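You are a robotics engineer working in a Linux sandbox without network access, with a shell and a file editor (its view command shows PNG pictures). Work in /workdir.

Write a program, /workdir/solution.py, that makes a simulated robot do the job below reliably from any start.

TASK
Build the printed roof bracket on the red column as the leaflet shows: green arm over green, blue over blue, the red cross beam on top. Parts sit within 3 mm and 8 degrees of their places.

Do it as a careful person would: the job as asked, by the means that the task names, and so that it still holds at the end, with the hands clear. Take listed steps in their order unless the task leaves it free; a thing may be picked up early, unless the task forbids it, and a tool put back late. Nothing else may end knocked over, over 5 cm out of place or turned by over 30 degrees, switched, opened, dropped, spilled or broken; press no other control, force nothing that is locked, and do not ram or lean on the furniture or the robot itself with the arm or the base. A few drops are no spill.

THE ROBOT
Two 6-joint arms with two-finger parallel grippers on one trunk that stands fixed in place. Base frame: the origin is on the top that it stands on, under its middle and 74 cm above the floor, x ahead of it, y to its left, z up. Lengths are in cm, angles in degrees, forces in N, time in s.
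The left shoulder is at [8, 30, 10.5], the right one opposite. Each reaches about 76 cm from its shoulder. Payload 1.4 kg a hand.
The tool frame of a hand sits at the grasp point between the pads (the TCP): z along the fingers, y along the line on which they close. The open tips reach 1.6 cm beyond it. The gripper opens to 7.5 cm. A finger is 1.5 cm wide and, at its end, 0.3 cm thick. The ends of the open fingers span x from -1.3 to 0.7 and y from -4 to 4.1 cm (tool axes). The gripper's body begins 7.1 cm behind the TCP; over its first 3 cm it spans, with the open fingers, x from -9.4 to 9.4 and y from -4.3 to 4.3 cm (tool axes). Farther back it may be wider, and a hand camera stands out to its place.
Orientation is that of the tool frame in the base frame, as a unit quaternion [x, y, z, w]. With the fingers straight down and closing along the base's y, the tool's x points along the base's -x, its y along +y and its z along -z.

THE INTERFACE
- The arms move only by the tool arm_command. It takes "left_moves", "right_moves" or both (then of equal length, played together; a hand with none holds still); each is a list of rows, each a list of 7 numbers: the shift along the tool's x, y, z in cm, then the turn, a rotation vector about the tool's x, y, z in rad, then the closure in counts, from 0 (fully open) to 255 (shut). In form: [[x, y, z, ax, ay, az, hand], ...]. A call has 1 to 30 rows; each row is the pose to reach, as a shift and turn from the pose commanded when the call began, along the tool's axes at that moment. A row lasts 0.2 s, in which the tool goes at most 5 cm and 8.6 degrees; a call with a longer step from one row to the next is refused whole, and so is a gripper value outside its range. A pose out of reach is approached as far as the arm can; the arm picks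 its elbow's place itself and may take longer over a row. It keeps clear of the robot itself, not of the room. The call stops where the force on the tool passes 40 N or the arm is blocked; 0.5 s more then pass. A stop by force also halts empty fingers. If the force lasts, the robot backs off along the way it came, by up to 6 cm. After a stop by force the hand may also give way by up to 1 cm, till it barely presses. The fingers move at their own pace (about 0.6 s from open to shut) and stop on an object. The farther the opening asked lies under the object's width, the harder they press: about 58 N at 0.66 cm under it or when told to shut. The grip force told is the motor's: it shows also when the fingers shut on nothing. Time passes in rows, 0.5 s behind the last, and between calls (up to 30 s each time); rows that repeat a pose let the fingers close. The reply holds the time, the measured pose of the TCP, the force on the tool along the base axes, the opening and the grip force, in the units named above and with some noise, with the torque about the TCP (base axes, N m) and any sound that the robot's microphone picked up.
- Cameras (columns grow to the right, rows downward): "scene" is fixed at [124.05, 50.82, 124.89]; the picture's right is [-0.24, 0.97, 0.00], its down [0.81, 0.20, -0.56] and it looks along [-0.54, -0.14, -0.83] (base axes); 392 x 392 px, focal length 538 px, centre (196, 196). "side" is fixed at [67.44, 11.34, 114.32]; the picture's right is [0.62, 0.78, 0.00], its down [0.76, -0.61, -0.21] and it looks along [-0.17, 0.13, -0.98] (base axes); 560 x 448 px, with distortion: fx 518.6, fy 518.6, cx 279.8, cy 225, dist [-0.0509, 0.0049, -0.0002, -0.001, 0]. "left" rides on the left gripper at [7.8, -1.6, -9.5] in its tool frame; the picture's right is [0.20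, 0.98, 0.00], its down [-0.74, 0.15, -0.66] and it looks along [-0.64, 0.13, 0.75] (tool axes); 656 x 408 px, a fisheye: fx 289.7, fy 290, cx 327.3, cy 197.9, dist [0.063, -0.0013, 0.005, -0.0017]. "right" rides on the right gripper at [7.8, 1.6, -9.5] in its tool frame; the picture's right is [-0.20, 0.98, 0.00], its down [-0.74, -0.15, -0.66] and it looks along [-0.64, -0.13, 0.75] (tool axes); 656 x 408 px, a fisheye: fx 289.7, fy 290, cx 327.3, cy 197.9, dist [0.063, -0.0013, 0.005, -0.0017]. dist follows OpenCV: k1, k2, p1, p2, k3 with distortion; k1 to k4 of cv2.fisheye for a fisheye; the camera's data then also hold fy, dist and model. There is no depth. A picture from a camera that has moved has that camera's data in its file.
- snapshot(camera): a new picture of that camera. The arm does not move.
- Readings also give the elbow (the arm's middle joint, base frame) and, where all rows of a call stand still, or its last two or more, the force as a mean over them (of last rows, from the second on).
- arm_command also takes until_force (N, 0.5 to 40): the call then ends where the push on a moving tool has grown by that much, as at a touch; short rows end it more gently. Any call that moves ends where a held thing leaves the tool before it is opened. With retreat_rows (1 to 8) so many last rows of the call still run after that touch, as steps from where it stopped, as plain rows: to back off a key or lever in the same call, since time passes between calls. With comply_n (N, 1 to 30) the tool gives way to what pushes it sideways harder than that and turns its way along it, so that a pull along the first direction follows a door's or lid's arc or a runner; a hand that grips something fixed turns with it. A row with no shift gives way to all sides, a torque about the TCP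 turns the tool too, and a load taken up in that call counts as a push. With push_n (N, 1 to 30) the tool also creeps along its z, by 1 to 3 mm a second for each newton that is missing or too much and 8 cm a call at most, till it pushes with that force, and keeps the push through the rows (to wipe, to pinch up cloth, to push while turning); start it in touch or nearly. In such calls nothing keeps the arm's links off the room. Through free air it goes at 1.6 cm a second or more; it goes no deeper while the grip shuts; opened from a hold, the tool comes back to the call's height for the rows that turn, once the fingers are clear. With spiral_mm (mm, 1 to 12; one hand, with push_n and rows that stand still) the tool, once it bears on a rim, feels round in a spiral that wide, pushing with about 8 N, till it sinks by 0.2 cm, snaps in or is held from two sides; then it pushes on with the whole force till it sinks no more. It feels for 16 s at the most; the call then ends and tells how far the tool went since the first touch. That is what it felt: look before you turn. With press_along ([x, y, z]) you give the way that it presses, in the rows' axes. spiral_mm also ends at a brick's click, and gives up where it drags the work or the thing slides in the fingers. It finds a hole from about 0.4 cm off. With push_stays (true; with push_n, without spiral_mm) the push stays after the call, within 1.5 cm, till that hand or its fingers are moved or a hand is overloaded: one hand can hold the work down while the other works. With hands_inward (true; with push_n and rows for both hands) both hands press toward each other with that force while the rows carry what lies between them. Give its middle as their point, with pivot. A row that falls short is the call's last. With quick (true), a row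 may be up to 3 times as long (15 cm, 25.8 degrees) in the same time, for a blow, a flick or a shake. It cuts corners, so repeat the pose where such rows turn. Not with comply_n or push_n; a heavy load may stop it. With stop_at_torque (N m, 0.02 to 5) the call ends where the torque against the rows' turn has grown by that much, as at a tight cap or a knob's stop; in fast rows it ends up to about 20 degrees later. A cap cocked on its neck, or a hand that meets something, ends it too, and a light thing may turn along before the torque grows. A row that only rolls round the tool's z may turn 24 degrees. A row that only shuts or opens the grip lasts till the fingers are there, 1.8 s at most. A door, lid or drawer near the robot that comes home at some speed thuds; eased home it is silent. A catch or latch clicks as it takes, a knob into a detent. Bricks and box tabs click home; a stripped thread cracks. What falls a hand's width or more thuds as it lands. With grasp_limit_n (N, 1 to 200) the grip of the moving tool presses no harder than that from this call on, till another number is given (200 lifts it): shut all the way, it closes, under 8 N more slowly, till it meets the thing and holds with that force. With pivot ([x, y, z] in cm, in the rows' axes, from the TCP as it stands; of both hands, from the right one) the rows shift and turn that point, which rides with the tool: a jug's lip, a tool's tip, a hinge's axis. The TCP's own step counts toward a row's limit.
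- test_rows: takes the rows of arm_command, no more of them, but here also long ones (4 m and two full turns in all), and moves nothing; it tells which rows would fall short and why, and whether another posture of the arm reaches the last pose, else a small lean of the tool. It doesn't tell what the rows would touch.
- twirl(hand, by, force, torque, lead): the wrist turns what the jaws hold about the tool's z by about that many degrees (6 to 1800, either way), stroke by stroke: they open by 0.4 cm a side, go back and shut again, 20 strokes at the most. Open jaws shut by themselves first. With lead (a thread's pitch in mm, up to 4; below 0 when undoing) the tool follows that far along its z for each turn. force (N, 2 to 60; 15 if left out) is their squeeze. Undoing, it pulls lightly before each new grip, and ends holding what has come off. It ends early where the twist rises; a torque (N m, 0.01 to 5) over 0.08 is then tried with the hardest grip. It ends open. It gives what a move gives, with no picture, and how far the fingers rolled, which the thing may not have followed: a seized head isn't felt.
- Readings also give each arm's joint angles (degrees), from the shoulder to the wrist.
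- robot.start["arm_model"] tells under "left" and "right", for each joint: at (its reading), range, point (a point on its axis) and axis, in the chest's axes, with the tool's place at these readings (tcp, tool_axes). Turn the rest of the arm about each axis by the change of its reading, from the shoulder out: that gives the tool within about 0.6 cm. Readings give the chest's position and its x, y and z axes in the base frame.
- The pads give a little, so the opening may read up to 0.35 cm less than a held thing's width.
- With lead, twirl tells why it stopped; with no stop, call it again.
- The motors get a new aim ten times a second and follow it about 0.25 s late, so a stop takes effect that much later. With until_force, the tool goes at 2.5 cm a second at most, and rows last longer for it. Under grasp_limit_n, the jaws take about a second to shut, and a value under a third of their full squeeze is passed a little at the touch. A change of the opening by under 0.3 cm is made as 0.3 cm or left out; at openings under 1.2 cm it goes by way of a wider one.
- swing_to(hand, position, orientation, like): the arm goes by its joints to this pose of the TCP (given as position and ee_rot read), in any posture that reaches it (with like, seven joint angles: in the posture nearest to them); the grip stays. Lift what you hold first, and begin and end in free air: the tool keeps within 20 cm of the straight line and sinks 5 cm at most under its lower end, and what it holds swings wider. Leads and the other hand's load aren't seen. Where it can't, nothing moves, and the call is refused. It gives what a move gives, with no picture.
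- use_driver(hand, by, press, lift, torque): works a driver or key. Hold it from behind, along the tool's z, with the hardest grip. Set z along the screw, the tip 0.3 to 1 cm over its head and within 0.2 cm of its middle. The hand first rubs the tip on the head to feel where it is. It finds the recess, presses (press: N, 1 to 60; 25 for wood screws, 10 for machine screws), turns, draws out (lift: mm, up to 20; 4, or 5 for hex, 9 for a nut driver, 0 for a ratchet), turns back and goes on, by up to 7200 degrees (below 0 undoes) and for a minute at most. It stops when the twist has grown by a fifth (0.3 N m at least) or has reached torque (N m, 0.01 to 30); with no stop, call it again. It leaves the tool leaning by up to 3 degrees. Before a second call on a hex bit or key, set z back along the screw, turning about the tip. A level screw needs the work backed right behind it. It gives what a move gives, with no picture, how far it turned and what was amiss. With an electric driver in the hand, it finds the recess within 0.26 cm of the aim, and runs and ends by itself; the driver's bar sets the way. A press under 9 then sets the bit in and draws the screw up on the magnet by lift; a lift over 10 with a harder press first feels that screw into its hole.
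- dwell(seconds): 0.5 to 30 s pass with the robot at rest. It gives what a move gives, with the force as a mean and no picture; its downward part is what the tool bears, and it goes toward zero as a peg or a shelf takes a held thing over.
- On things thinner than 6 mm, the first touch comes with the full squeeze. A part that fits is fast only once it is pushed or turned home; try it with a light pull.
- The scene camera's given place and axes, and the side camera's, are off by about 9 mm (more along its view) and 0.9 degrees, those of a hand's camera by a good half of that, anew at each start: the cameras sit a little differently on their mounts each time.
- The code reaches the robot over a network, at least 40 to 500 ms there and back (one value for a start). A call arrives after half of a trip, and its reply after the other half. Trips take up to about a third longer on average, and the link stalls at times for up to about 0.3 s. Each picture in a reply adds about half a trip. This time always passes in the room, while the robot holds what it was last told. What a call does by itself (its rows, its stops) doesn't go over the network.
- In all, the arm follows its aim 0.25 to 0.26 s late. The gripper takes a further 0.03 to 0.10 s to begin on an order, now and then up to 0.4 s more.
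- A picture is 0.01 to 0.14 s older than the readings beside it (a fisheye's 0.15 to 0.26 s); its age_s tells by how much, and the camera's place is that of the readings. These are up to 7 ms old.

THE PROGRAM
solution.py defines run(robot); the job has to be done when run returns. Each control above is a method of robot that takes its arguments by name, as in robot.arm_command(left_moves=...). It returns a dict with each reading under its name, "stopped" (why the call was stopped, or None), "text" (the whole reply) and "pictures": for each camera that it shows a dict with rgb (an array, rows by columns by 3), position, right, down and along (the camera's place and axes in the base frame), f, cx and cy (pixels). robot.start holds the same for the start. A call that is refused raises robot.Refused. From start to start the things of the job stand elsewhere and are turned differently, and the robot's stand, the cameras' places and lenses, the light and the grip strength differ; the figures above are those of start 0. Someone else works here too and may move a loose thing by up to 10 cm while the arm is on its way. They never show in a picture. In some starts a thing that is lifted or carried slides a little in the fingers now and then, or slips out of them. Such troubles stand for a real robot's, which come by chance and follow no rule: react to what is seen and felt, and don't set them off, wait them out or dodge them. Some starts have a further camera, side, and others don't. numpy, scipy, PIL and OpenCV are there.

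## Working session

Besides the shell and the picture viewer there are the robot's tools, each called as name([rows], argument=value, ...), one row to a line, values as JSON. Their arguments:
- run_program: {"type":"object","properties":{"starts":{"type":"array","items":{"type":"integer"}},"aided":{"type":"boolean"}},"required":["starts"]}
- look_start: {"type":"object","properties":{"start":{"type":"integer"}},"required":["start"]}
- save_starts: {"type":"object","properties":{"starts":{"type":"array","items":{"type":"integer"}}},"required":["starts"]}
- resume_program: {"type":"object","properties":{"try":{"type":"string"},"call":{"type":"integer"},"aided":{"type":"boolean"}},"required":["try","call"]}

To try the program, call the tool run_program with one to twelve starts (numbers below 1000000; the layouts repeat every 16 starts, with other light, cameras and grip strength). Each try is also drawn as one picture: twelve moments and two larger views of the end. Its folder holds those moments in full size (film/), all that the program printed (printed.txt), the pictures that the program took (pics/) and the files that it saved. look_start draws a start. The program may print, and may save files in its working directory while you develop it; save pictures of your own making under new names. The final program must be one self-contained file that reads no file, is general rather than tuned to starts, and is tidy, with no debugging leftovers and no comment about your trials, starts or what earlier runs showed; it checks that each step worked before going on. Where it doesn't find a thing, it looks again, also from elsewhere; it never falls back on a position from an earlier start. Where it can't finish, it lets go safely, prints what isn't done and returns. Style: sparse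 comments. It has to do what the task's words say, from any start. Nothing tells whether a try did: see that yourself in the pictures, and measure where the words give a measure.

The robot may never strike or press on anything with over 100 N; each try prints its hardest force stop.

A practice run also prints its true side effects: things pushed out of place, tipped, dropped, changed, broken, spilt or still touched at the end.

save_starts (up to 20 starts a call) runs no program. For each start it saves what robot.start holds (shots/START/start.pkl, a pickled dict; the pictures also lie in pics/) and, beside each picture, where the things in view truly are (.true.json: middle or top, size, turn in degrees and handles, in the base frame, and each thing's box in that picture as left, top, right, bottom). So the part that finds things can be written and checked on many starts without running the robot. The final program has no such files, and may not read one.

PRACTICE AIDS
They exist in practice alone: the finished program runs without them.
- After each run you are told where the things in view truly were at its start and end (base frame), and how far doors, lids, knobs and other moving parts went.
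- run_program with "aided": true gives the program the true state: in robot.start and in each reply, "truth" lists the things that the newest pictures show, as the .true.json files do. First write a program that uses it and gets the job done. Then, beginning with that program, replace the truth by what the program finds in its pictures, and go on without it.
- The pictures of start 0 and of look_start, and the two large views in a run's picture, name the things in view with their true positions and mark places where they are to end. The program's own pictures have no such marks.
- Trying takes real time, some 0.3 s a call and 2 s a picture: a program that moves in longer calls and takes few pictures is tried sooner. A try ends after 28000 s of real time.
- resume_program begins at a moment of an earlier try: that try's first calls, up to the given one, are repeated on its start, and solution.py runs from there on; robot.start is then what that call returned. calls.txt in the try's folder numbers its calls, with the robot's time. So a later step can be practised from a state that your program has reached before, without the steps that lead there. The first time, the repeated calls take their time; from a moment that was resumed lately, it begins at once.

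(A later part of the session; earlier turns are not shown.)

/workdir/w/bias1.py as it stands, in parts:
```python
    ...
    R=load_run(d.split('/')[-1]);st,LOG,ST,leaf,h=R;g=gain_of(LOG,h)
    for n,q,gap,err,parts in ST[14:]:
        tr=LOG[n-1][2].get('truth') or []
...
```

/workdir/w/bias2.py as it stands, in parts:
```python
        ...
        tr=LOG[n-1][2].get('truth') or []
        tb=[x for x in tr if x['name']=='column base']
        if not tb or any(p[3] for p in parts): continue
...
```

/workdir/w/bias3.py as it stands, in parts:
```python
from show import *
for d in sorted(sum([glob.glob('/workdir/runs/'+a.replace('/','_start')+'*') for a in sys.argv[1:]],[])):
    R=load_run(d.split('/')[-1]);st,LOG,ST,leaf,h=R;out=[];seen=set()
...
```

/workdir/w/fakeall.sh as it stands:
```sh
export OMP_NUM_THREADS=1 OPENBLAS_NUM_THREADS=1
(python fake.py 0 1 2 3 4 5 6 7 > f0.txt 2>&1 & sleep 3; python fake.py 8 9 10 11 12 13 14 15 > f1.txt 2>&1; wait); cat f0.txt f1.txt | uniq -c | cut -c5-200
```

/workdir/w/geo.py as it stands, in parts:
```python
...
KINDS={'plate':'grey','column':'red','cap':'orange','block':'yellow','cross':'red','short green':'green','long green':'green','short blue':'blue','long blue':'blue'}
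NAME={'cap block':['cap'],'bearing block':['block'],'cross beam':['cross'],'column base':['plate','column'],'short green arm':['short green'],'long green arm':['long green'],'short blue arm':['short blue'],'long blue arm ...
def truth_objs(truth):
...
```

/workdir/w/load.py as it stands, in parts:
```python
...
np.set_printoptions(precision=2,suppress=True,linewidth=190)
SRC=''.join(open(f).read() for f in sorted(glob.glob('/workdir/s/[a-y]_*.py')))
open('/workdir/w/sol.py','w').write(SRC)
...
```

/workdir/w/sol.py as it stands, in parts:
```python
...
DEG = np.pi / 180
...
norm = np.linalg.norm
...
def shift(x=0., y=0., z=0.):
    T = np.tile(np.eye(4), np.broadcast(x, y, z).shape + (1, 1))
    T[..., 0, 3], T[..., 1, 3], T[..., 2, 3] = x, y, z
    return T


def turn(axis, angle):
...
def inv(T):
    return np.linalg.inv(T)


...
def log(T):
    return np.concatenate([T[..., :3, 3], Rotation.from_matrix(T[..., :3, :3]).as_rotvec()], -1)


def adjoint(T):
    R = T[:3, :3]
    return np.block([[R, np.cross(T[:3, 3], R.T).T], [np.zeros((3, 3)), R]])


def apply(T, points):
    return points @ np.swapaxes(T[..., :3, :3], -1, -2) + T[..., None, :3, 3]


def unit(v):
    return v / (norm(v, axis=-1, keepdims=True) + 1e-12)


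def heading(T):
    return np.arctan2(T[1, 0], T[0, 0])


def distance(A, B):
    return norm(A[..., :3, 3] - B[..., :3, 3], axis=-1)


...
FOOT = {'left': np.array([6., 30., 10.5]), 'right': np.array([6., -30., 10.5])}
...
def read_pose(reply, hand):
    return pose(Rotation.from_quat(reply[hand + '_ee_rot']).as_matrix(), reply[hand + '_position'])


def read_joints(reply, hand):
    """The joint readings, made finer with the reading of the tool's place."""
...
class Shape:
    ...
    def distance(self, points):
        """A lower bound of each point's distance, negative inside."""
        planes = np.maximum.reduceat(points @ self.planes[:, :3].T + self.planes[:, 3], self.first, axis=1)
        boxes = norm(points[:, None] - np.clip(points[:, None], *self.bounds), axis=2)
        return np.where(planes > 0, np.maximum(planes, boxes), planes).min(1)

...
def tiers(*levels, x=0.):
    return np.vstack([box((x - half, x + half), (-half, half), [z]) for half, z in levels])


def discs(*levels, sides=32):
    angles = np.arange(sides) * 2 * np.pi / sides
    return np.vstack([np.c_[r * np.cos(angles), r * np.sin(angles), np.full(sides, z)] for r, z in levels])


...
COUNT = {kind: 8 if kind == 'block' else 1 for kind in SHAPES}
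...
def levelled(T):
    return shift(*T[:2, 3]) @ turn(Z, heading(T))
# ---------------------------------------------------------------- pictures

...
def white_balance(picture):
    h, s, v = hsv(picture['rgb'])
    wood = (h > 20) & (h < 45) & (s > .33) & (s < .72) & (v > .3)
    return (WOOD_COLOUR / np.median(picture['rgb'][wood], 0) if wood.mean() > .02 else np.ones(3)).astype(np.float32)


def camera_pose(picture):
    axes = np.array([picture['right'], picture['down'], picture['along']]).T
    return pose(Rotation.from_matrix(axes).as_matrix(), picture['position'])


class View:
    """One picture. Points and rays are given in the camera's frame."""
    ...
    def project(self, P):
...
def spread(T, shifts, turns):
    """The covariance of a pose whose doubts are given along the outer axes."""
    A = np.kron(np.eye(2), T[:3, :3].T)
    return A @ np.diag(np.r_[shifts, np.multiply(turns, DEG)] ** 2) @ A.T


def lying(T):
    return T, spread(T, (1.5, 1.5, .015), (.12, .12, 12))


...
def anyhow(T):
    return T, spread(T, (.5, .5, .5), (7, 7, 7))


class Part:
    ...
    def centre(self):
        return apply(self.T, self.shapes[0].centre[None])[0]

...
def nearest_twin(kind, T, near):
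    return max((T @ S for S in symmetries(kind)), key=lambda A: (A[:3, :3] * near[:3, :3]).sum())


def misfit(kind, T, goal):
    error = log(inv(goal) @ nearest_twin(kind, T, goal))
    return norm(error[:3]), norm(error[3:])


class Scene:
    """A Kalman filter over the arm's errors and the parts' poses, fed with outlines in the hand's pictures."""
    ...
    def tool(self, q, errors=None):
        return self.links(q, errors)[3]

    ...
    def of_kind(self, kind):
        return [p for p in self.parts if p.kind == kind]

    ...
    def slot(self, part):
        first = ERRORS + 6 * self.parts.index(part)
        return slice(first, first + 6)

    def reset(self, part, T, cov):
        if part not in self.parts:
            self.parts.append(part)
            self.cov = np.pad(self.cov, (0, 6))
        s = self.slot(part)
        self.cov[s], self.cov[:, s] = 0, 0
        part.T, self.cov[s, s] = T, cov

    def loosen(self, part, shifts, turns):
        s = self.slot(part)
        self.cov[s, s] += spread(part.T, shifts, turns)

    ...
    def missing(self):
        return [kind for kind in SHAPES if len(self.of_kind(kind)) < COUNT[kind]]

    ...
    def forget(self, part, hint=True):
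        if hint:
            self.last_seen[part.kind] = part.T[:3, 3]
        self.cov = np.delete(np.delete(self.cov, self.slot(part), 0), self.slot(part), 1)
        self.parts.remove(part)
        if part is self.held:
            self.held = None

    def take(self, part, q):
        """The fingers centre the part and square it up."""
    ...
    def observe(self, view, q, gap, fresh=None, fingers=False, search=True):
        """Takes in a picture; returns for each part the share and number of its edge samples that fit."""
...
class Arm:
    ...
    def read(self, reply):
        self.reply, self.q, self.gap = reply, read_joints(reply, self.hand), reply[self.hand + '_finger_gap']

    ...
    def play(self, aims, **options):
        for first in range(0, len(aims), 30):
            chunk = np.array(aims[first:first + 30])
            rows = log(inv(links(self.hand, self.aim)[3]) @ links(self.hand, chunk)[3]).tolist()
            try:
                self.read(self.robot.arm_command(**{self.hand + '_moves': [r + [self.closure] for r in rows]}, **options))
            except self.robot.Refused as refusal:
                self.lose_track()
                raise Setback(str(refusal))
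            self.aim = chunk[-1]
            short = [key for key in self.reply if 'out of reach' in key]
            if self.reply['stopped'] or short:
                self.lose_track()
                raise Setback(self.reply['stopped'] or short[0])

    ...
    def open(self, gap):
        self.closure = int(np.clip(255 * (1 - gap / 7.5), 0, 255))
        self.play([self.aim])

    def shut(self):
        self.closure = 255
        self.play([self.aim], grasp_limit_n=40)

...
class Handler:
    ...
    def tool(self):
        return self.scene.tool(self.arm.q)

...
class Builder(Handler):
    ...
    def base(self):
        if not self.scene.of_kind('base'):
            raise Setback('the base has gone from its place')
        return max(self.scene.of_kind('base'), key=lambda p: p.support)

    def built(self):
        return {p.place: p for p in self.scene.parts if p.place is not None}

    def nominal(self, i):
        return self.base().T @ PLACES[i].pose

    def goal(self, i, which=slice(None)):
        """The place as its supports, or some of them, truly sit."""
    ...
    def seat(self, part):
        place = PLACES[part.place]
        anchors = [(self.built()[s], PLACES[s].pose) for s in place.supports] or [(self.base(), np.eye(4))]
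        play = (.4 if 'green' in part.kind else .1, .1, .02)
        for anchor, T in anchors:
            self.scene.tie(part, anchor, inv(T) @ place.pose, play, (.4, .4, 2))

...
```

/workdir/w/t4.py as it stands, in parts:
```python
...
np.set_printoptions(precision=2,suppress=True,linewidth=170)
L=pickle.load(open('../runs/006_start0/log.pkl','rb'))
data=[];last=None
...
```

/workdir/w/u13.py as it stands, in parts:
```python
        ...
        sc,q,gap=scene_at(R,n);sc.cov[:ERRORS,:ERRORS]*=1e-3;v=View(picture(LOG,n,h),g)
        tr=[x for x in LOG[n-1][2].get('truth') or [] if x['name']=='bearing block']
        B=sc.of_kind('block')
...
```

```bash
cd /workdir/w && cat > replay.py <<'EOF'
# replay.py VARIANT runs... : re-runs the filter over logged pictures; believed-true relative to the base (mm)
import os;os.environ['OMP_NUM_THREADS']=os.environ['OPENBLAS_NUM_THREADS']='1'
import sys,glob,pickle,numpy as np
np.set_printoptions(precision=2,suppress=True,linewidth=190)
SRC=''.join(open(f).read() for f in sorted(glob.glob('/workdir/s/[a-y]_*.py')))
from variants import VAR
for v in sys.argv[1].split('+'):
    for a,b in VAR[v]:
        assert a in SRC,a
        SRC=SRC.replace(a,b)
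exec(SRC);cv2.setNumThreads(1)
NAME={'cap block':'cap','bearing block':'block','column base':'base'}
def picture(LOG,n,hand):
    p=dict(LOG[n-1][2]['pictures'][hand]);p['rgb']=cv2.imdecode(p['rgb'],1);return p
def rel(sc,q,p,tr,h):
    T=sc.tool(q)@p.T if p is sc.held else p.T;B=sc.of_kind('base')[0].T
    t=[x for x in tr if NAME.get(x['name'],x['name'])==p.kind];tb=[x for x in tr if x['name']=='column base']
    if not t or not tb: return
    tb=tb[0];yaw=tb['yaw']+90*round((heading(B)/DEG-tb['yaw'])/90);Bt=shift(*tb['centre'][:2])@turn(Z,yaw*DEG)
    c=apply(inv(B)@T,p.shapes[0].centre[None])[0]
    if norm(c[:2])>11: return
    t=min(t,key=lambda x:norm(apply(inv(Bt),np.array([x['centre']]))[0]-c));e=c-apply(inv(Bt),np.array([t['centre']]))[0]
    a=np.arctan2(*(Bt[:2,3]-FOOT[h][:2])[::-1])
    return [*(10*turn(Z,yaw*DEG-a)[:3,:3]@e),((heading(inv(B)@T)/DEG-t['yaw']+yaw)+45)%90-45]
held_rows,end_rows,tilt=[],[],[]
for d in sorted(sum([glob.glob('/workdir/runs/'+a.replace('/','_start')+'*') for a in sys.argv[2:]],[])):
  try:
    st,LOG,ST,leaf,h=pickle.load(open(d+'/log.pkl','rb'))
    g=white_balance(picture(LOG,ST[0][0],h));sc=Scene(h,inv(read_pose(st,h))@camera_pose(st['pictures'][h]))
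    B=Builder.__new__(Builder);B.scene=sc;last=None
    def moves(a,b): return [(i,l) for i,l in enumerate(LOG[a:b],a) if l[0]=='arm_command' and isinstance(l[2],dict)]
    for k,(n,q,gap,err,parts) in enumerate(ST):
        v=View(picture(LOG,n,h),g)
        if k<11:
            sc.observe(v,q,gap,fingers=k<3)
            if k==10: sc.observe(View(st['pictures'][h],g),read_joints(st,h),st[h+'_finger_gap']);sc.leaflet=leaf
            continue
        n0,q0,gap0,_,parts0=ST[k-1];H=[p for p in parts if p[3]];placed=None;tr=LOG[n-1][2].get('truth') or []
        search=[p[0] for p in parts]!=[p[0] for p in parts0] or bool(sc.missing())
        if H and not sc.held:
            i=[i for i,l in moves(n0,n) if 'grasp_limit_n' in l[1]][0];qq=read_joints(moves(0,i)[-1][1][2],h)
            sc.take(min(sc.of_kind(H[0][0]),key=lambda p:distance(p.T,sc.tool(qq))),qq)
        elif sc.held and not H:
            p=sc.held;op=[l for i,l in moves(n0,n) if l[1][h+'_moves'][-1][6]<255]
            new={x[2] for x in parts}-{x[2] for x in parts0}
            T=sc.tool(read_joints(op[0][2],h))@p.T if op else None
            if T is None or (not new and T[2,3]>1): sc.forget(p)
            else:
                sc.held=None
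                if new:
                    i=new.pop();sc.reset(p,shift(z=B.goal(i)[2,3]-T[2,3])@T,spread(T,(.2,.2,.2),(2,2,2)))
                    p.place,p.T=i,nearest_twin(p.kind,p.T,B.nominal(i))
                    for o in B.built().values(): sc.loosen(o,(.06,.06,.01),(.1,.1,.6))
                    sc.loosen(B.base(),(.02,.02,0),(0,0,.1));placed=p
                    if last: held_rows.append([i,*last])
                else: sc.reset(p,*lying(levelled(T)))
        if sc.held: sc.loosen(sc.held,(.04,.01,.04),(.2,.5,.2))
        if k==len(ST)-3:
            for o in B.built().values(): sc.loosen(o,(.15,.15,.15),(1.5,1.5,1.5))
        if not B.built() and sc.of_kind('base'):
            b=B.base();L=[p[1] for p in parts if p[0]=='base']
            if L and misfit('block',b.T,L[0])[1]>.7 or L and (b.T[:3,0]@L[0][:3,0])<0:
                S=inv(b.T)@nearest_twin('base',b.T,L[0]);A=np.eye(len(sc.cov));A[sc.slot(b),sc.slot(b)]=adjoint(inv(S));sc.cov=A@sc.cov@A.T;b.T=b.T@S
        sc.observe(v,q,gap,fingers=not sc.held and not placed and abs(gap-gap0)>.2,search=search and not sc.held)
        if placed: B.seat(placed)
        if sc.held and sc.of_kind('base'): last=rel(sc,q,sc.held,tr,h)
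    tr=sum([LOG[s[0]-1][2].get('truth') or [] for s in ST[-3:]],[])
    e=[[i,*r] for i,p in B.built().items() for r in [rel(sc,q,p,tr,h)] if r];end_rows+=e
    b=B.base().T;a=np.arctan2(*(b[:2,3]-FOOT[h][:2])[::-1]);tilt.append([*(turn(Z,-a)[:3,:3]@b[:3,2])[:2]/DEG,10*b[2,3]])
    if os.environ.get('V'): print(d[-11:],np.mean([x[1:] for x in e if x[0]>6],0),np.array(tilt[-1]),flush=True)
  except Exception as ex: print(d[-11:],'failed',repr(ex)[:80])
print('==',sys.argv[1],'tilt/z',np.mean(tilt,0),np.std(tilt,0))
for name,rows in (('held',held_rows),('end',end_rows)):
    R=np.array(rows);R=R[norm(R[:,1:4],axis=1)<6]
    print(name,' | '.join('%s %s±%s'%(nm,R[np.isin(R[:,0],ids),1:4].mean(0).round(1),R[np.isin(R[:,0],ids),1:4].std(0).round(1)) for nm,ids in (('short',(1,2)),('long',(7,8)),('up',(9,10,11,12)),('X',(13,)))))
EOF
cat > variants.py <<'EOF'
VAR={'none':[],
'shape':[("(2.4, 2.7), sides=16","(2.4, 2.8), sides=16"),("discs((2.19, 2.7)","discs((2.2, 2.8)"),("(2.19, 7.2)","(2.2, 7.2)"),("tiers((1.03, 0), (1.5, .83)","tiers((1., 0), (1.5, .82)"),("tiers((2.1, 0)","tiers((2.13, 0)")],
'flat':[("(1.5, 1.5, .015), (.12, .12, 12)","(1.5, 1.5, .003), (.015, .015, 12)"),("(.3, .3, .015), (.12, .12, 5)","(.3, .3, .003), (.015, .015, 5)")],
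'drift':[("[.1] * 3, [.15 * DEG] * 3","[.15] * 3, [.3 * DEG] * 3")],
}
EOF
(time V=1 python replay.py none 025 > r_none.txt 2>&1) & V=1 python replay.py shape 025 > r_shape.txt 2>&1; wait; cat r_none.txt r_shape.txt
```

```text
025_start44 [-1.25 -0.21  0.28  0.31] [0.27 0.16 0.61]
025_start45 [-2.03  0.38  0.53 -0.65] [ 0.35 -0.06  1.09]
025_start48 [-0.85  0.19  0.71 -0.2 ] [0.16 0.08 0.68]
025_start49 [-1.37  0.69  0.72  0.37] [0.04 0.09 0.59]
025_start50 failed Setback('the base has gone from its place')
025_start52 failed ValueError('min() iterable argument is empty')
025_start53 [-1.89  0.28  0.57 -0.55] [ 0.29 -0.04  0.97]
025_start54 [-0.59 -0.28  0.36 -0.53] [0.26 0.36 0.64]
025_start55 [-0.56 -0.3   0.84  0.37] [0.16 0.29 0.66]
025_start56 failed Setback('the base has gone from its place')
== none tilt/z [0.22 0.13 0.75] [0.1  0.14 0.19]
held short [-0.8  0.   0.4]±[0.5 0.7 0.3] | long [-1.1  0.2  0.7]±[0.9 0.9 1.2] | up [-1.3 -0.1  0.7]±[0.8 1.1 0.6] | X [-1.1  0.1  0. ]±[0.5 0.8 0.5]
end short [-1.2  0.3 -0.9]±[0.7 0.4 0.6] | long [-1.3  0.1  0.4]±[0.7 0.3 0.5] | up [-1.2  0.1  0.8]±[0.8 0.8 0.5] | X [-1.2  0.1  0.1]±[0.5 0.5 0.2]
025_start44 [-1.34 -0.16  0.24  0.2 ] [0.28 0.15 0.64]
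025_start45 [-1.79  0.12  0.48 -0.65] [ 0.2  -0.08  0.73]
025_start48 [-0.94  0.18  0.66 -0.26] [0.15 0.07 0.67]
025_start49 [-1.39  0.69  0.88  0.3 ] [0.03 0.11 0.63]
025_start50 failed Setback('the base has gone from its place')
025_start52 failed ValueError('min() iterable argument is empty')
025_start53 [-1.73  0.04  0.58 -0.49] [0.18 0.04 0.73]
025_start54 [-0.59 -0.34  0.46 -0.45] [0.24 0.36 0.64]
025_start55 [-0.66 -0.4   0.76  0.32] [0.18 0.35 0.67]
025_start56 failed Setback('the base has gone from its place')
== shape tilt/z [0.18 0.14 0.67] [0.07 0.15 0.04]
held short [-0.8  0.   0.4]±[0.5 0.7 0.4] | long [-0.9  0.1  0.6]±[0.9 0.8 1.2] | up [-1.3 -0.2  0.6]±[0.8 1.2 0.6] | X [-1. -0.  0.]±[0.3 0.8 0.5]
end short [-1.2  0.2 -0.7]±[0.7 0.4 0.6] | long [-1.3 -0.   0.4]±[0.6 0.4 0.5] | up [-1.2  0.   0.7]±[0.7 0.8 0.5] | X [-1.1  0.1  0.3]±[0.5 0.4 0.2]
real	7m25.611s
user	7m20.816s
sys	0m0.550s
```

```bash
cd /workdir/w && python - <<'EOF'
s=open('replay.py').read()
s=s.replace("or bool(sc.missing())\n","or bool(sc.missing()) or any(distance(a[1],b[1])>1 and a[3]==b[3] for a,b in zip(parts,parts0))\n")
s=s.replace("        if placed: B.seat(placed)\n","""        for kind in set(sc.missing()):
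            for x in parts:
                if x[0]==kind and not x[3] and x[2] is None and all(distance(p.T,x[1])>1.5 for p in sc.of_kind(kind)) and len(sc.of_kind(kind))<COUNT[kind]:
                    sc.reset(Part(kind,x[1]),*(lying(levelled(x[1])) if x[1][2,2]>.99 else anyhow(x[1])))
        if placed: B.seat(placed)
""").replace("print(d[-11:],'failed',repr(ex)[:80])","import traceback;print(d[-11:],'failed',n,repr(ex)[:80],traceback.extract_tb(ex.__traceback__)[0].lineno)")
open('replay.py','w').write(s)
EOF
(V=1 python replay.py shape+flat 025 > r_1.txt 2>&1) & V=1 timeout 570 python replay.py shape+flat+drift 025 > r_2.txt 2>&1; cat r_1.txt r_2.txt
```

```text
025_start44 [-0.91  0.1   0.3   0.24] [0.02 0.03 0.14]
025_start45 [-1.45  0.01  0.55 -0.64] [ 0.03 -0.02  0.23]
025_start48 [-0.67  0.24  0.71 -0.22] [0.02 0.01 0.19]
025_start49 [-1.39  0.83  0.96  0.29] [-0.    0.02  0.14]
025_start50 [-1.08  0.44  0.76  0.45] [0.01 0.04 0.23]
025_start52 [-1.46  0.16  0.92  0.36] [-0.01  0.    0.21]
025_start53 [-1.53  0.14  0.67 -0.49] [0.03 0.01 0.25]
025_start54 [-0.11  0.48  0.63 -0.5 ] [0.02 0.03 0.11]
025_start44 [-0.91 -0.02  0.43  0.31] [0.03 0.03 0.14]
025_start45 [-1.6   0.36  0.72 -0.63] [ 0.03 -0.02  0.21]
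025_start48 [-0.8   0.18  0.84 -0.19] [0.02 0.02 0.17]
025_start49 [-1.42  0.89  1.08  0.3 ] [-0.    0.02  0.14]
025_start50 [-1.22  0.35  0.83  0.44] [0.04 0.05 0.18]
025_start52 [-1.63  0.09  1.16  0.39] [0.   0.01 0.21]
025_start53 [-1.53  0.2   0.8  -0.54] [0.   0.01 0.19]
025_start54 [-0.12  0.38  0.8  -0.34] [0.02 0.04 0.1 ]
```

```bash
cd /workdir/w && tail -n 3 r_1.txt; python - <<'EOF'
s=open('bias1.py').read()
a=s.index("            r=o-J@x\n")
s=s[:a]+"""            uv=v.project(e.rays).astype(float);d=(v.project(e.rays+2*e.normals/v.f)-v.project(e.rays-2*e.normals/v.f))/4
            t=v.project(e.rays+2*np.cross(e.rays,e.normals)/v.f)-uv;nn=unit(np.c_[t[:,1],-t[:,0]]);nn/=(nn*d).sum(1)[:,None]
            rr=uv-(v.lens['cx'],v.lens['cy']);th2=(norm(rr,axis=1)/v.f)**2
            K=np.c_[nn,nn[:,0]*rr[:,0]/100,nn[:,1]*rr[:,1]/100,(nn*rr).sum(1)*th2/100,np.ones(len(o))]
            A=np.c_[J,K];Hh=A.T@(A*w[:,None]);bb=A.T@(w*o);S=Hh[6:,:6]@inv(Hh[:6,:6])
            HH=HH+Hh[6:,6:]-S@Hh[:6,6:];BB=BB+bb[6:]-S@bb[:6]
    print(dd[-11:],'cx cy fx% fy% k1% blur',np.linalg.solve(HH,BB),'sd',.5*np.sqrt(np.diag(inv(HH))),[round(v.lens[k],1) for k in ('f','fy','cx','cy')])
"""
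s=s.replace("    for n,q,gap,err,parts in ST[14:]:","    HH=BB=0;dd=d\n    for n,q,gap,err,parts in ST[14:]:")
open('bias4.py','w').write(s)
EOF
python bias4.py 025 024
```

```text
025_start52 [-1.46  0.16  0.92  0.36] [-0.01  0.    0.21]
025_start53 [-1.53  0.14  0.67 -0.49] [0.03 0.01 0.25]
025_start54 [-0.11  0.48  0.63 -0.5 ] [0.02 0.03 0.11]
024_start38 cx cy fx% fy% k1% blur [ 0.61 -6.85 -0.24 -0.5   0.2  -0.09] sd [0.54 0.49 0.1  0.1  0.04 0.01] [289.7, 290.0, 327.3, 197.9]
024_start40 cx cy fx% fy% k1% blur [-1.59 -5.07 -0.33 -0.51 -0.06 -0.06] sd [0.55 0.5  0.1  0.1  0.04 0.01] [289.7, 290.0, 327.3, 197.9]
024_start41 cx cy fx% fy% k1% blur [-0.15 -3.44  0.03 -0.24 -0.02 -0.06] sd [0.55 0.49 0.09 0.09 0.05 0.01] [289.7, 290.0, 327.3, 197.9]
024_start42 cx cy fx% fy% k1% blur [-2.28 -5.51 -0.21 -0.58  0.09 -0.03] sd [0.59 0.52 0.1  0.1  0.04 0.01] [289.7, 290.0, 327.3, 197.9]
024_start43 cx cy fx% fy% k1% blur [-2.85 -6.08 -0.3  -0.55  0.06 -0.07] sd [0.52 0.49 0.1  0.1  0.04 0.01] [289.7, 290.0, 327.3, 197.9]
024_start44 cx cy fx% fy% k1% blur [-2.37 -1.84 -0.29 -0.44 -0.05  0.02] sd [0.62 0.6  0.1  0.11 0.05 0.01] [289.7, 290.0, 327.3, 197.9]
024_start47 cx cy fx% fy% k1% blur [-1.72 -4.45 -0.29 -0.47  0.16 -0.05] sd [0.58 0.54 0.1  0.11 0.05 0.01] [289.7, 290.0, 327.3, 197.9]
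024_start51 cx cy fx% fy% k1% blur [-3.33 -6.31 -0.59 -0.9   0.17 -0.02] sd [0.58 0.53 0.1  0.11 0.04 0.01] [289.7, 290.0, 327.3, 197.9]
025_start44 cx cy fx% fy% k1% blur [-0.11 -1.24 -0.23 -0.44 -0.15 -0.03] sd [ nan 0.24 0.08 0.08 0.06 0.01] [289.7, 290.0, 327.3, 197.9]
025_start45 cx cy fx% fy% k1% blur [-2.8  -0.83 -0.61 -0.91  0.16 -0.03] sd [ nan 0.19 0.09 0.09 0.04 0.01] [289.7, 290.0, 327.3, 197.9]
025_start48 cx cy fx% fy% k1% blur [-0.91 -4.89 -0.04 -0.21 -0.08 -0.08] sd [0.5  0.47 0.08 0.08 0.06 0.01] [289.7, 290.0, 327.3, 197.9]
025_start49 cx cy fx% fy% k1% blur [-0.35 -5.82  0.1  -0.08 -0.24 -0.07] sd [0.58 0.51 0.1  0.1  0.04 0.01] [289.7, 290.0, 327.3, 197.9]
025_start50 cx cy fx% fy% k1% blur [-1.24 -4.84 -0.18 -0.49  0.34 -0.02] sd [0.51 0.49 0.09 0.09 0.05 0.01] [289.7, 290.0, 327.3, 197.9]
025_start52 cx cy fx% fy% k1% blur [ 1.02 -3.36 -0.75 -0.94  0.3  -0.05] sd [0.51 0.46 0.08 0.08 0.04 0.01] [289.7, 290.0, 327.3, 197.9]
025_start53 cx cy fx% fy% k1% blur [-2.92 -5.53 -0.22 -0.36 -0.32 -0.04] sd [0.57 0.51 0.1  0.1  0.07 0.01] [289.7, 290.0, 327.3, 197.9]
025_start54 cx cy fx% fy% k1% blur [-3.72 -5.48 -0.51 -0.57  0.12 -0.08] sd [0.52 0.49 0.09 0.1  0.04 0.01] [289.7, 290.0, 327.3, 197.9]
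025_start55 cx cy fx% fy% k1% blur [-0.81 -5.01 -0.39 -0.56  0.07 -0.05] sd [0.5  0.48 0.09 0.09 0.04 0.01] [289.7, 290.0, 327.3, 197.9]
025_start56 cx cy fx% fy% k1% blur [-2.95 -3.04 -0.3  -0.61 -0.01 -0.06] sd [0.53 0.44 0.09 0.09 0.05 0.01] [289.7, 290.0, 327.3, 197.9]/workdir/w/bias4.py:47: RuntimeWarning: invalid value encountered in sqrt
  print(dd[-11:],'cx cy fx% fy% k1% blur',np.linalg.solve(HH,BB),'sd',.5*np.sqrt(np.diag(inv(HH))),[round(v.lens[k],1) for k in ('f','fy','cx','cy')])
```

```bash
cd /workdir/w && cat ev.sh; cat ../runs/025_start45/printed.txt; grep -n -B7 -A1 SETBACK ../runs/025_start45/dev.txt | cut -c1-170 | head -70
```

```text
# ev.sh run/start [from to] : main events
f=/workdir/runs/${1/\//_start}/dev.txt
grep -v "glide\|travel\|home\|gap\|tipped 0\|  look n=[0-9]* [^h]\|look n=[0-9]* $" $f | awk -v a=${2:-0} -v b=${3:-99999} '$1>=a && $1<=b && $1+0==$1' | sed 's/  */ /g' | cut -c1-${4:-130} | awk '{k=$0;sub(/^ ?[0-9]+ [0-9.]+/,"",k)} k!=p{print} {p=k}'
the block does not show where it was
the block does not show where it was
the block lies otherwise than thought
the block does not show where it was
the bracket stands
calls 714 looks 138 sim 1168 cpu 187 real 1554
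26-  28   62.0     travel 1 free 3.0 [-0.1  -0.35  0.33 -0.01 -0.04  0.05]
27-  29   62.0   look n=15  SB:0.68/71
28-  30   66.2     travel 1 free 3.0 [-0.17  0.06 -0.01  0.06  0.38  0.39]
29-  31   66.2   look n=15  CB:0.64/183 B:0.48/25 B:0.65/23
30-  31   66.2 PICK 0.8 block [ 46.29 -58.54  -0.  ] grasp [ 0.57 -0.    1.97] lean 15 [-36.  45.  64.  53.  -1.   6.]
31-  33   74.8     travel 1 free 2.2 [ 0.08 -0.86  1.12 -0.48 -0.01 -0.2 ]
32-  34   74.8 GONE ('block', array([ 44.91, -10.18,   1.05]))
33:  34   74.8 SETBACK the block does not show where it was
34-  34   74.8 SEARCH ['block']
--
42-  43   95.4   look n=14  P:0.00/99 B:0.56/36
43-  44  100.3     travel 1 free 3.0 [ 0.1  -0.28 -0.1   0.09 -0.01 -0.06]
44-  45  100.3   look n=14  LB:0.47/88
45-  45  100.3 ADOPT True block [ 43.74 -10.24   1.17] up [-0.02 -0.01  1.  ]
46-  45  100.3 PICK 0.8 block [ 46.04 -58.63  -0.  ] grasp [ 0.57 -0.    1.97] lean 15 [-36.  46.  63.  53.  -2.   6.]
47-  47  112.3     travel 1 free 2.8 [ 0.08  0.07 -0.22  0.15 -0.29  0.19]
48-  48  112.3 GONE ('block', array([ 18.78, -36.33,   1.06]))
49:  48  112.3 SETBACK the block does not show where it was
50-  48  112.3 SEARCH ['block']
--
58-  58  137.7   look n=14  B:0.63/43
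59-  59  140.4     travel 1 free 3.0 [ 0.16  0.07  0.08 -0.23 -0.15 -0.1 ]
60-  60  140.4   look n=14  B:0.00/99 B:0.17/18 B:0.00/99
61-  60  140.4 ADOPT True block [ 17.68 -37.56   1.08] up [0. 0. 1.]
62-  60  140.4 PICK 0.8 block [ 44.96 -57.32  -0.  ] grasp [ 0.57 -0.    1.97] lean 15 [-35.  41.  69.  52.  -2.   5.]
63-  62  152.4     travel 1 free 3.0 [ 0.27  0.04 -0.31  0.07 -0.2  -0.25]
64-  65  153.3   look n=15  CB:0.48/187 B:0.69/26
65:  65  153.3 SETBACK the block lies otherwise than thought
66-  65  153.3 PICK 0.8 block [ 45.79 -58.68  -0.  ] grasp [ 0.49 -0.    2.04] lean 7 [-36.  55.  44.  69.  -2.   6.]
--
206- 233  489.6   look n=15  B:0.63/27 B:0.57/61
207- 234  491.4     glide [-0.6 0.3 -1.9 0.1 -0.2 -0.1]
208- 237  494.3     home 0.46 [0.2 -0.4 1.2 -0.0 0.2 -0.0]
209- 239  498.4   gap 5.55
210- 239  498.4 PUT [ 40.38 -43.17   7.26] tilt 0
211- 240  500.8     travel 1 free 2.9 [-0.19 -0.26  0.59 -0.22 -0.42  0.35]
212- 241  500.8 GONE ('block', array([ 49.74, -66.56,   1.04]))
213: 241  500.8 SETBACK the block does not show where it was
214- 241  500.8 SEARCH ['block']
```

```bash
cd /workdir && cat s/d_room.py
```

```text
# ---------------------------------------------------------------- keeping clear

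def balls(radius, xs, ys, zs):
    return np.pad(box(xs, ys, zs), ((0, 0), (0, 1)), constant_values=radius)


def finger_balls():
    rows = [balls(1.5, np.linspace(-8.2, -.3, 7), [1.3], [-5.6])]
    for z in (1.45, 1.1, .7, .25, -.3, -1, -1.8, -2.7, -3.6):
        front, back, inner, outer = (np.interp(-z, -FINGER_SECTIONS[:, 0], FINGER_SECTIONS[:, k]) for k in (1, 2, 3, 4))
        r = (outer - inner) / 2
        rows.append(balls(r, np.linspace(front - r, back + r, 4 if z > .5 else 6), [inner + r], [z]))
    return np.vstack(rows)


# The arm as balls (x, y, z, radius) in the frames of its links, and one finger.
LINK_BALLS = [np.vstack([balls(2.9, [0], [0], np.arange(8, 24, 1.5)), balls(4, [0], [0], [UPPER])]),
              balls(3.5, np.linspace(5, FORE, 10), [0], [FORE_RISE]),
              balls(3.6, [0, 3, 6], [0], [-WRIST, -3.5]),
              np.vstack([balls(1.8, np.linspace(-8, -.5, 5), np.linspace(-2.9, 2.9, 4), [-8.6]),
                         balls(3.3, [-4.4], [0], [-11.5, -14, -16.6]), balls(1.5, [1.5, 3.5], [0], [-10.3])])]
CAMERA_BALLS = np.array([[8.4, 1.7, -10.3, 1.9], [5.8, 1.2, -10.3, 1.5]])
FINGER_BALLS = finger_balls()
FAR = 3.
TOWER = np.array([0, -5, 68, 86, 0, 0]) * DEG
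Solid = namedtuple('Solid', 'shape T padding', defaults=[0.])
Load = namedtuple('Load', 'kind T')


def within_limits(q):
    return np.clip(q, np.maximum(LOWEST + DEG, (-9, -9, STRAIGHT + 10 * DEG, -9, -9, -9)), HIGHEST - DEG)


def solids_of(kind, T, padding=0.):
    return [Solid(shape, T, padding) for shape in SHAPES[kind]]


class Room:
    """Tells how far the arm and its load stay from everything else, and finds ways through."""

    def __init__(self, scene, idle_hand, idle_q):
        self.scene, self.random, self.failures = scene, np.random.default_rng(0), []
        self.hand_balls = np.vstack([LINK_BALLS[3], CAMERA_BALLS * (1, np.sign(scene.mount[1, 3]), 1, 1)])
        idle = np.vstack([apply(T, b[:, :3]) for T, b in zip(links(idle_hand, idle_q), LINK_BALLS)]
                         + [FOOT[idle_hand], links(idle_hand, idle_q)[3][:3, 3]])
        foot = shift(*FOOT[scene.hand][:2])
        pieces = [(idle[:, None] + box((-6, 6), (-5, 5), (-4, 4))).reshape(-1, 3),
                  discs((4.6, 0), (4.6, 9), sides=12), discs((4.6, 9), (5.3, 20), (6.3, 40), (6.3, 90), sides=12),
                  apply(foot, box((-4.5, 4.5), (-10.5, 10.5), (0, 1.5))), apply(foot, discs((4.5, 0), (4.5, 7), sides=8))]
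        self.robot = [Solid(Shape(OTHER, [piece], step=9), np.eye(4)) for piece in pieces]
        self.stray_base = Shape(OTHER, [discs((19, 0), (19, 2.2), (12, 8.3), sides=12)], step=9)
        self.stray_part = Shape(OTHER, [discs((19, 0), (19, 2.5), sides=12)], step=9)

    def solids(self, without=()):
        scene = self.scene
        solids = self.robot + [s for p in scene.parts if p is not scene.held and p not in without
                               for s in solids_of(p.kind, p.T)]
        if scene.leaflet is not None:
            solids.append(Solid(LEAFLET, scene.leaflet))
        return solids + [Solid(self.stray_base if kind == 'base' else self.stray_part, shift(*scene.last_seen[kind][:2]))
                         for kind in scene.missing() if kind in scene.last_seen and (kind == 'base' or not scene.held)]

    def gaps(self, q, opening, solids, load=None):
        """For each posture the free distance, up to FAR, to each solid, to the arm itself and to the table."""
        frames = self.scene.links(q)
        half = np.broadcast_to(opening, len(q)) / 2
        groups = list(zip(frames, LINK_BALLS[:3] + [self.hand_balls]))
        groups += [(frames[3] @ shift(y=side * half), FINGER_BALLS * (1, side, 1, 1)) for side in (-1, 1)]
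        if load:
            shape = SHAPES[load.kind][0]
            groups.append((frames[3] @ load.T, np.pad(shape.points[::8], ((0, 0), (0, 1)), constant_values=.1)))
        free = np.full((len(q), len(solids) + 2), FAR)
        limits = np.array([(c.min(0), c.max(0)) for s in solids for c in [apply(s.T, s.shape.corners)]]).reshape(-1, 2, 3)
        for k, (frame, spheres) in enumerate(groups):
            P, r = apply(frame, spheres[:, :3]), spheres[:, 3]
            reach = r.max() + FAR
            near = ((P.min(1)[:, None] - reach < limits[:, 1]) & (P.max(1)[:, None] + reach > limits[:, 0])).all(2)
            for i in np.flatnonzero(near.any(0)):
                rows = np.flatnonzero(near[:, i])
                n, m = np.nonzero(norm(P[rows] - np.clip(P[rows], *limits[i]), axis=2) < r + FAR)
                shape, T, padding = solids[i]
                np.minimum.at(free[:, i], rows[n], shape.distance(apply(inv(T), P[rows[n], m])) - r[m] - padding)
            if k > 1:
                local = apply(inv(frames[0]), P)
                beside = norm(local - np.clip(local, 0, (0, 0, UPPER)), axis=2) - r - 4.5
                free[:, -2] = np.minimum(free[:, -2], beside.min(1))
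            free[:, -1] = np.minimum(free[:, -1], (P[..., 2] - r).min(1))
        return free

    def apart(self, a, b):
        """A rough measure of how far the hand travels between postures."""
        weights = np.array([25, 20, 15, 12, 12, 9])
        return distance(links(self.scene.hand, a)[3], links(self.scene.hand, b)[3]) + .5 * norm((a - b) * weights, axis=-1)

    def stations(self, start, goal, count):
        random, ends = self.random, self.scene.tool(np.array([start, goal]))
        above = shift(z=np.array([1.5, 3, 5, 8, 12]))[:, None] @ ends
        moves = random.normal(size=(count, 6)) * random.uniform(.2, 1, (count, 1)) * (6, 6, 6, .3, .3, .3)
        around_ends = [shift(*m[:2], abs(m[2])) @ ends[i % 2] @ exp(m * (0, 0, 0, 1, 1, 1)) for i, m in enumerate(moves)]
        q, slack = self.scene.joints_for(np.concatenate([above.reshape(-1, 4, 4), around_ends]))
        between = start + (goal - start) * np.clip(random.uniform(-.15, 1.15, (count, 1)), 0, 1)
        between += (TOWER - between) * (0, 1, 1, 1, 1, 0) * random.uniform(0, 1, (count, 1)) ** 1.5
        between += random.normal(size=(count, 6)) * random.uniform(0, 1, (count, 1)) * np.array([8, 8, 10, 14, 12, 12]) * DEG
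        return np.vstack([q[slack > DEG], within_limits(between)])

    def thread(self, ends, clear):
        """Stations through narrow places: trees of free legs grow from both ends until they meet."""
        nodes, ways, random = ends, [[0], [1]], self.random
        for side in [0, 1] * 20:
            mine, others = ([i for i, way in enumerate(ways) if way[0] == s] for s in (side, 1 - side))
            joins = others[-3:] + list(random.choice(others, 3))
            nearby = nodes[random.choice(mine[-40:], 40)] + random.normal(size=(40, 6)) * np.array([8, 10, 14, 18, 20, 25]) * DEG
            targets = np.vstack([nodes[joins], within_limits(nearby), self.stations(*ends, 4)[-4:]])
            lengths = self.apart(targets[:, None], nodes[mine])
            origins, lengths = np.array(mine)[lengths.argmin(1)], lengths.min(1) + 1e-6
            legs, done, alive = targets - nodes[origins], np.zeros(len(targets)), np.arange(len(targets))
            while len(alive):
                onward = np.minimum(1, done[alive] + 1.2 / lengths[alive])
                free = clear(nodes[origins[alive]] + onward[:, None] * legs[alive])
                done[alive[free]] = onward[free]
                alive = alive[free & (onward < 1)]
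            for k, join in enumerate(joins):
                if done[k] == 1:
                    return nodes[ways[origins[k]][1:] + ways[join][1:]]
            grown = np.flatnonzero(done * lengths > 2)
            ways += [ways[origins[k]] + [len(ways) + n] for n, k in enumerate(grown)]
            nodes = np.vstack([nodes, nodes[origins[grown]] + .8 * done[grown, None] * legs[grown]])
        return nodes[:0]

    def route(self, start, goal, opening, load=None):
        """Straight legs in joint space, each as postures with their free distances."""
        solids, ends, table = self.solids(), np.array([start, goal]), self.scene.table
        tight = self.gaps(ends, opening, solids, load)

        def inland(q):
            return table.lookup(table.room, (self.scene.tool(q) @ load.T)[:, :3, 3]) if load else np.full(len(q), 9.)

        def check(q, extra=0.):
            free = self.gaps(q, opening, solids, load)
            away = self.apart(q[:, None], ends)[..., None]
            needed = np.minimum(margin, (tight - .15 + margin / 15 * away).min(1))
            over_table = inland(q) >= np.minimum(5 * (margin - 1), (inland(ends) - 1 + away[..., 0] / 10).min(1))
            return (free >= needed + extra).all(1) & over_table, free.min(1)

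        for count, margin in ((30, 1.8), (50, 1.8), (0, 1.8), (0, 1.3), (0, .8)):
            nodes = self.stations(start, goal, count) if count else self.thread(ends, lambda q: check(q, .1)[0])
            nodes = np.vstack([ends, nodes[check(nodes)[0]]])
            cost, legs = self.apart(nodes[:, None], nodes) + 2, {}
            for _ in range(2 * count or 400):
                before = dijkstra(cost, indices=0, return_predecessors=True)[1]
                if before[1] < 0:
                    break
                way = [1]
                while way[0]:
                    way.insert(0, before[way[0]])
                for i, j in zip(way, way[1:]):
                    if (i, j) not in legs:
                        q = np.linspace(nodes[i], nodes[j], 3 + int(cost[i, j] / 1.5))
                        clear, free = check(q)
                        if not clear.all():
                            cost[i, j] = cost[j, i] = np.inf
                            break
                        legs[i, j] = q, free
                else:
                    return [legs[leg] for leg in zip(way, way[1:])]
        self.failures.append(goal)
        raise Setback('no free way')


# ---------------------------------------------------------------- grasps

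PAD_MIDDLE = np.array([-.4, 0, .7])
PAD = np.array([[x, 0, z] for z in np.arange(1.5, -1, -.2) for x in np.arange(.4, max(-1.9, z - 2.2), -.2)])
WIDTH = {kind: 1.74 if kind == 'cross beam' else 2 * shapes[-1].high[1] for kind, shapes in SHAPES.items()}
SPARE, LIFT = .8, 3.5


def span(kind, grasps):
    """How wide the part is between the fingers in each grasp."""
    widths = np.array([.8, WIDTH[kind], 2.41] if 'arm' in kind else [WIDTH[kind]] * 3)
    return widths[np.abs(grasps[..., :3, 1]).argmax(-1)]


def grasp_table(kind, frames, middle=PAD_MIDDLE, least=.6):
    """Tool poses, in the part's frame, that close along the y of the frames, and how well each holds the part."""
    poses = (np.array(frames)[:, None] @ turn(Y, np.arange(0, 360, 7.5) * DEG) @ DOWN @ shift(*-middle)).reshape(-1, 4, 4)
    pads = apply(poses @ shift(y=span(kind, poses) / 2 - .05), PAD)
    touch = SHAPES[kind][-1].distance(pads.reshape(-1, 3)).reshape(len(poses), -1) < 0
    area = touch.sum(1) * .04
    centre = (apply(poses, PAD) * touch[..., None]).sum(1) / touch.sum(1, keepdims=True).clip(1)
    merits = np.minimum(area, 2.6) / 1.3 - .15 * norm(centre[:, :2], axis=1) * (span(kind, poses) > 1)
    return poses[area > least], merits[area > least]


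def usual_grasps(kind):
    half = int(SHAPES[kind][0].high[0])
    along = {'base': [0], 'block': [0], 'cap': [-1.6, 0, 1.6]}.get(kind, np.arange(1 - half, half, 1 if half < 7 else 1.5))
    heights = {'base': (5, 5.8), 'block': (1.15, 1.4, 1.65), 'cap': (1.7, 2.1)}.get(kind, (1.25, 1.55, 1.85))
    return grasp_table(kind, [side @ shift(x, 0, z) for side in QUARTER[:1 + (kind == 'block')] for x in along for z in heights])


def tumbled_grasps(kind):
    """Grasps of a part that lies otherwise than upright. An arm on its side can only be set upright by a peg."""
    if 'arm' not in kind:
        across, heights = ((-.7, -.35, 0, .35, .7), (.6, .9, 1.3)) if kind == 'block' else ((-1.6, 0, 1.6), (1.2, 1.7, 2.1))
        return grasp_table(kind, [side @ shift(x, 0, z) for side in QUARTER[:1 + (kind == 'block')] for x in across for z in heights])
    peg = SHAPES[kind][0].high[0] - PEG_INSET
    body = grasp_table(kind, [shift(x, y, 1.2) @ turn(X, angle) for x in (-2.8, 2.8)
                              for y, angle in ((-.4, np.pi / 2), (.4, np.pi / 2), (0, 0))])
    pegs = grasp_table(kind, [shift(x, y, z) @ QUARTER[1] for x in (-peg, peg) for y in (-.36, -.18, 0, .18, .36)
                              for z in (2.95, 3.02, 3.1)], np.array([0, 0, 1.6]), .15)
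    return np.concatenate([body[0], pegs[0]]), np.r_[body[1], 12 * np.minimum(pegs[1] - .3, 0)]


GRASPS = {kind: usual_grasps(kind) for kind in SHAPES}
TUMBLED_GRASPS = {kind: GRASPS[kind] if kind in ('base', 'cross beam') else tumbled_grasps(kind) for kind in GRASPS}


def grasps_at(kind, T):
    return (GRASPS if T[2, 2] > .8 else TUMBLED_GRASPS)[kind]


def twins(kind):
    return np.array(QUARTER[::4 // FOLDS[kind]])


def spare_for(skew):
    return SPARE + 1.8 * abs(skew)


def skewed(kind, grasps, angle):
    """Grasps of an upright part with one finger higher than the other. The closing fingers tip the part to suit."""
    frames = shift(z=1.5) @ turn(Z, np.arctan2(-grasps[:, 0, 1], grasps[:, 1, 1]))
    rise = (WIDTH[kind] + spare_for(angle)) / 2 * abs(np.sin(angle))
    return shift(z=rise) @ frames @ turn(X, angle) @ inv(frames) @ grasps


def rate(room, kind, T, grasps, solids, ease=0., spare=SPARE):
    """How well each grasp suits the part at this pose (-inf: not at all), and the turn of the part that suits best."""
    tools = T @ twins(kind)[:, None] @ grasps
    score = np.full(tools.shape[:2], -np.inf)
    index = np.argwhere(tools[..., 2, 2] < -.4)
    lifted = shift(z=np.linspace(0, LIFT, 4))[:, None] @ tools[tuple(index.T)]
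    q, slack = room.scene.joints_for(lifted)
    slack = slack.min(0) / DEG
    alive, free = np.flatnonzero(slack > 2 - 10 * ease), np.full(len(index), FAR)
    widths = span(kind, grasps)[index[:, 1]]
    for postures in q:
        if len(alive):
            gaps = room.gaps(postures[alive], widths[alive] + spare, solids + solids_of(kind, T)) + ease
            gaps[:, -3] += .25 * (widths[alive] < 1)
            free[alive] = np.minimum(free[alive], np.delete(gaps, (-3, -1), 1).min(1))
            alive = alive[(gaps.min(1) > .2) & (gaps[:, -3] > .3) & (gaps[:, -1] > .28)]
    lean = np.arcsin(-lifted[0, alive, 2, 0]) / (45 * DEG)
    failed = sum(np.exp(-room.apart(q[:, alive], posture).min(0) / 4) for posture in room.failures[-6:])
    score[tuple(index[alive].T)] = (np.minimum(free[alive], 1.2) + np.minimum(slack[alive] / 8, 1)
                                    - .6 * (lean - .1) ** 2 - .7 * failed - 2.2)
    return score.max(0), twins(kind)[score.argmax(0)]


SHUT_TIPS = np.array([[x, side * np.interp(z, (-2, 0, 1.6), (1., .53, .2)), z] for side in (-1, 1)
                      for z in np.arange(1.6, -1.5, -.25) for x in np.linspace(.5, max(-3.5, z - 2.1), 9)])
PRESS = .8


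def drags(room, part):
    """Tool poses in which the flat of the shut fingers bears on the part's top, where it does, and their merits."""
    scene, centre, shape = room.scene, part.centre(), part.shapes[0]
    out = centre - FOOT[scene.hand]
    frame = shift(*centre[:2], apply(part.T, shape.corners)[:, 2].max()) @ turn(Z, np.arctan2(out[1], out[0]))
    ahead, aside, swing, pitch, roll = np.array(list(itertools.product(
        np.arange(.8, 4.4, .5), np.arange(-1.5, 1.6, .5), (-24, -12, 0, 12, 24), range(38, 75, 4),
        (-110, -100, -90, -80, -70, 70, 80, 90, 100, 110)))).T
    tools = (frame @ shift(ahead, aside) @ turn(Z, swing * DEG) @ turn(Y, -pitch * DEG) @ DOWN @ turn(Z, roll * DEG)
             @ shift(z=-1.6))
    slack = scene.joints_for(tools)[1]
    keep = room.random.permutation(np.flatnonzero(slack > 0))[:4000]
    tools, sky = tools[keep], apply(inv(part.T), centre[None] + (0, 0, 1000))[0]
    sight = apply(inv(part.T) @ tools, SHUT_TIPS) - sky
    drops = shape.cast(sky, unit(sight).reshape(-1, 3)).reshape(sight.shape[:2]) - norm(sight, axis=2)
    first, drop = drops.argmin(1), np.minimum(drops.min(1), 9)
    tools = shift(z=-drop) @ tools
    touch = (apply(tools, SHUT_TIPS[first, None])[:, 0] - centre) * (1, 1, 0)
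    slack = scene.joints_for(shift(z=np.array([[-PRESS], [0], [2.5]])) @ tools)[1].min(0) / DEG
    on_flat = 1.6 - SHUT_TIPS[first, 2]
    # The part can't tip sideways if the flat is close above it on both sides of its middle.
    across, close = apply(inv(frame) @ tools, SHUT_TIPS)[..., 1], drops < drop[:, None] + .35
    cover = np.minimum(np.where(close, across, -3).max(1), np.where(close, -across, -3).max(1))
    merits = (.8 * np.minimum(on_flat, .8) + .4 * np.minimum(on_flat, 2) + 1.2 * np.minimum(cover, 1.3)
              - .01 * np.abs(np.abs(roll[keep]) - 90) - .015 * pitch[keep] + .05 * np.minimum(slack, 10))
    usable = (drop < 9) & (norm(touch, axis=1) > .7) & (slack > 0)
    return tools[usable], touch[usable], merits[usable]
```

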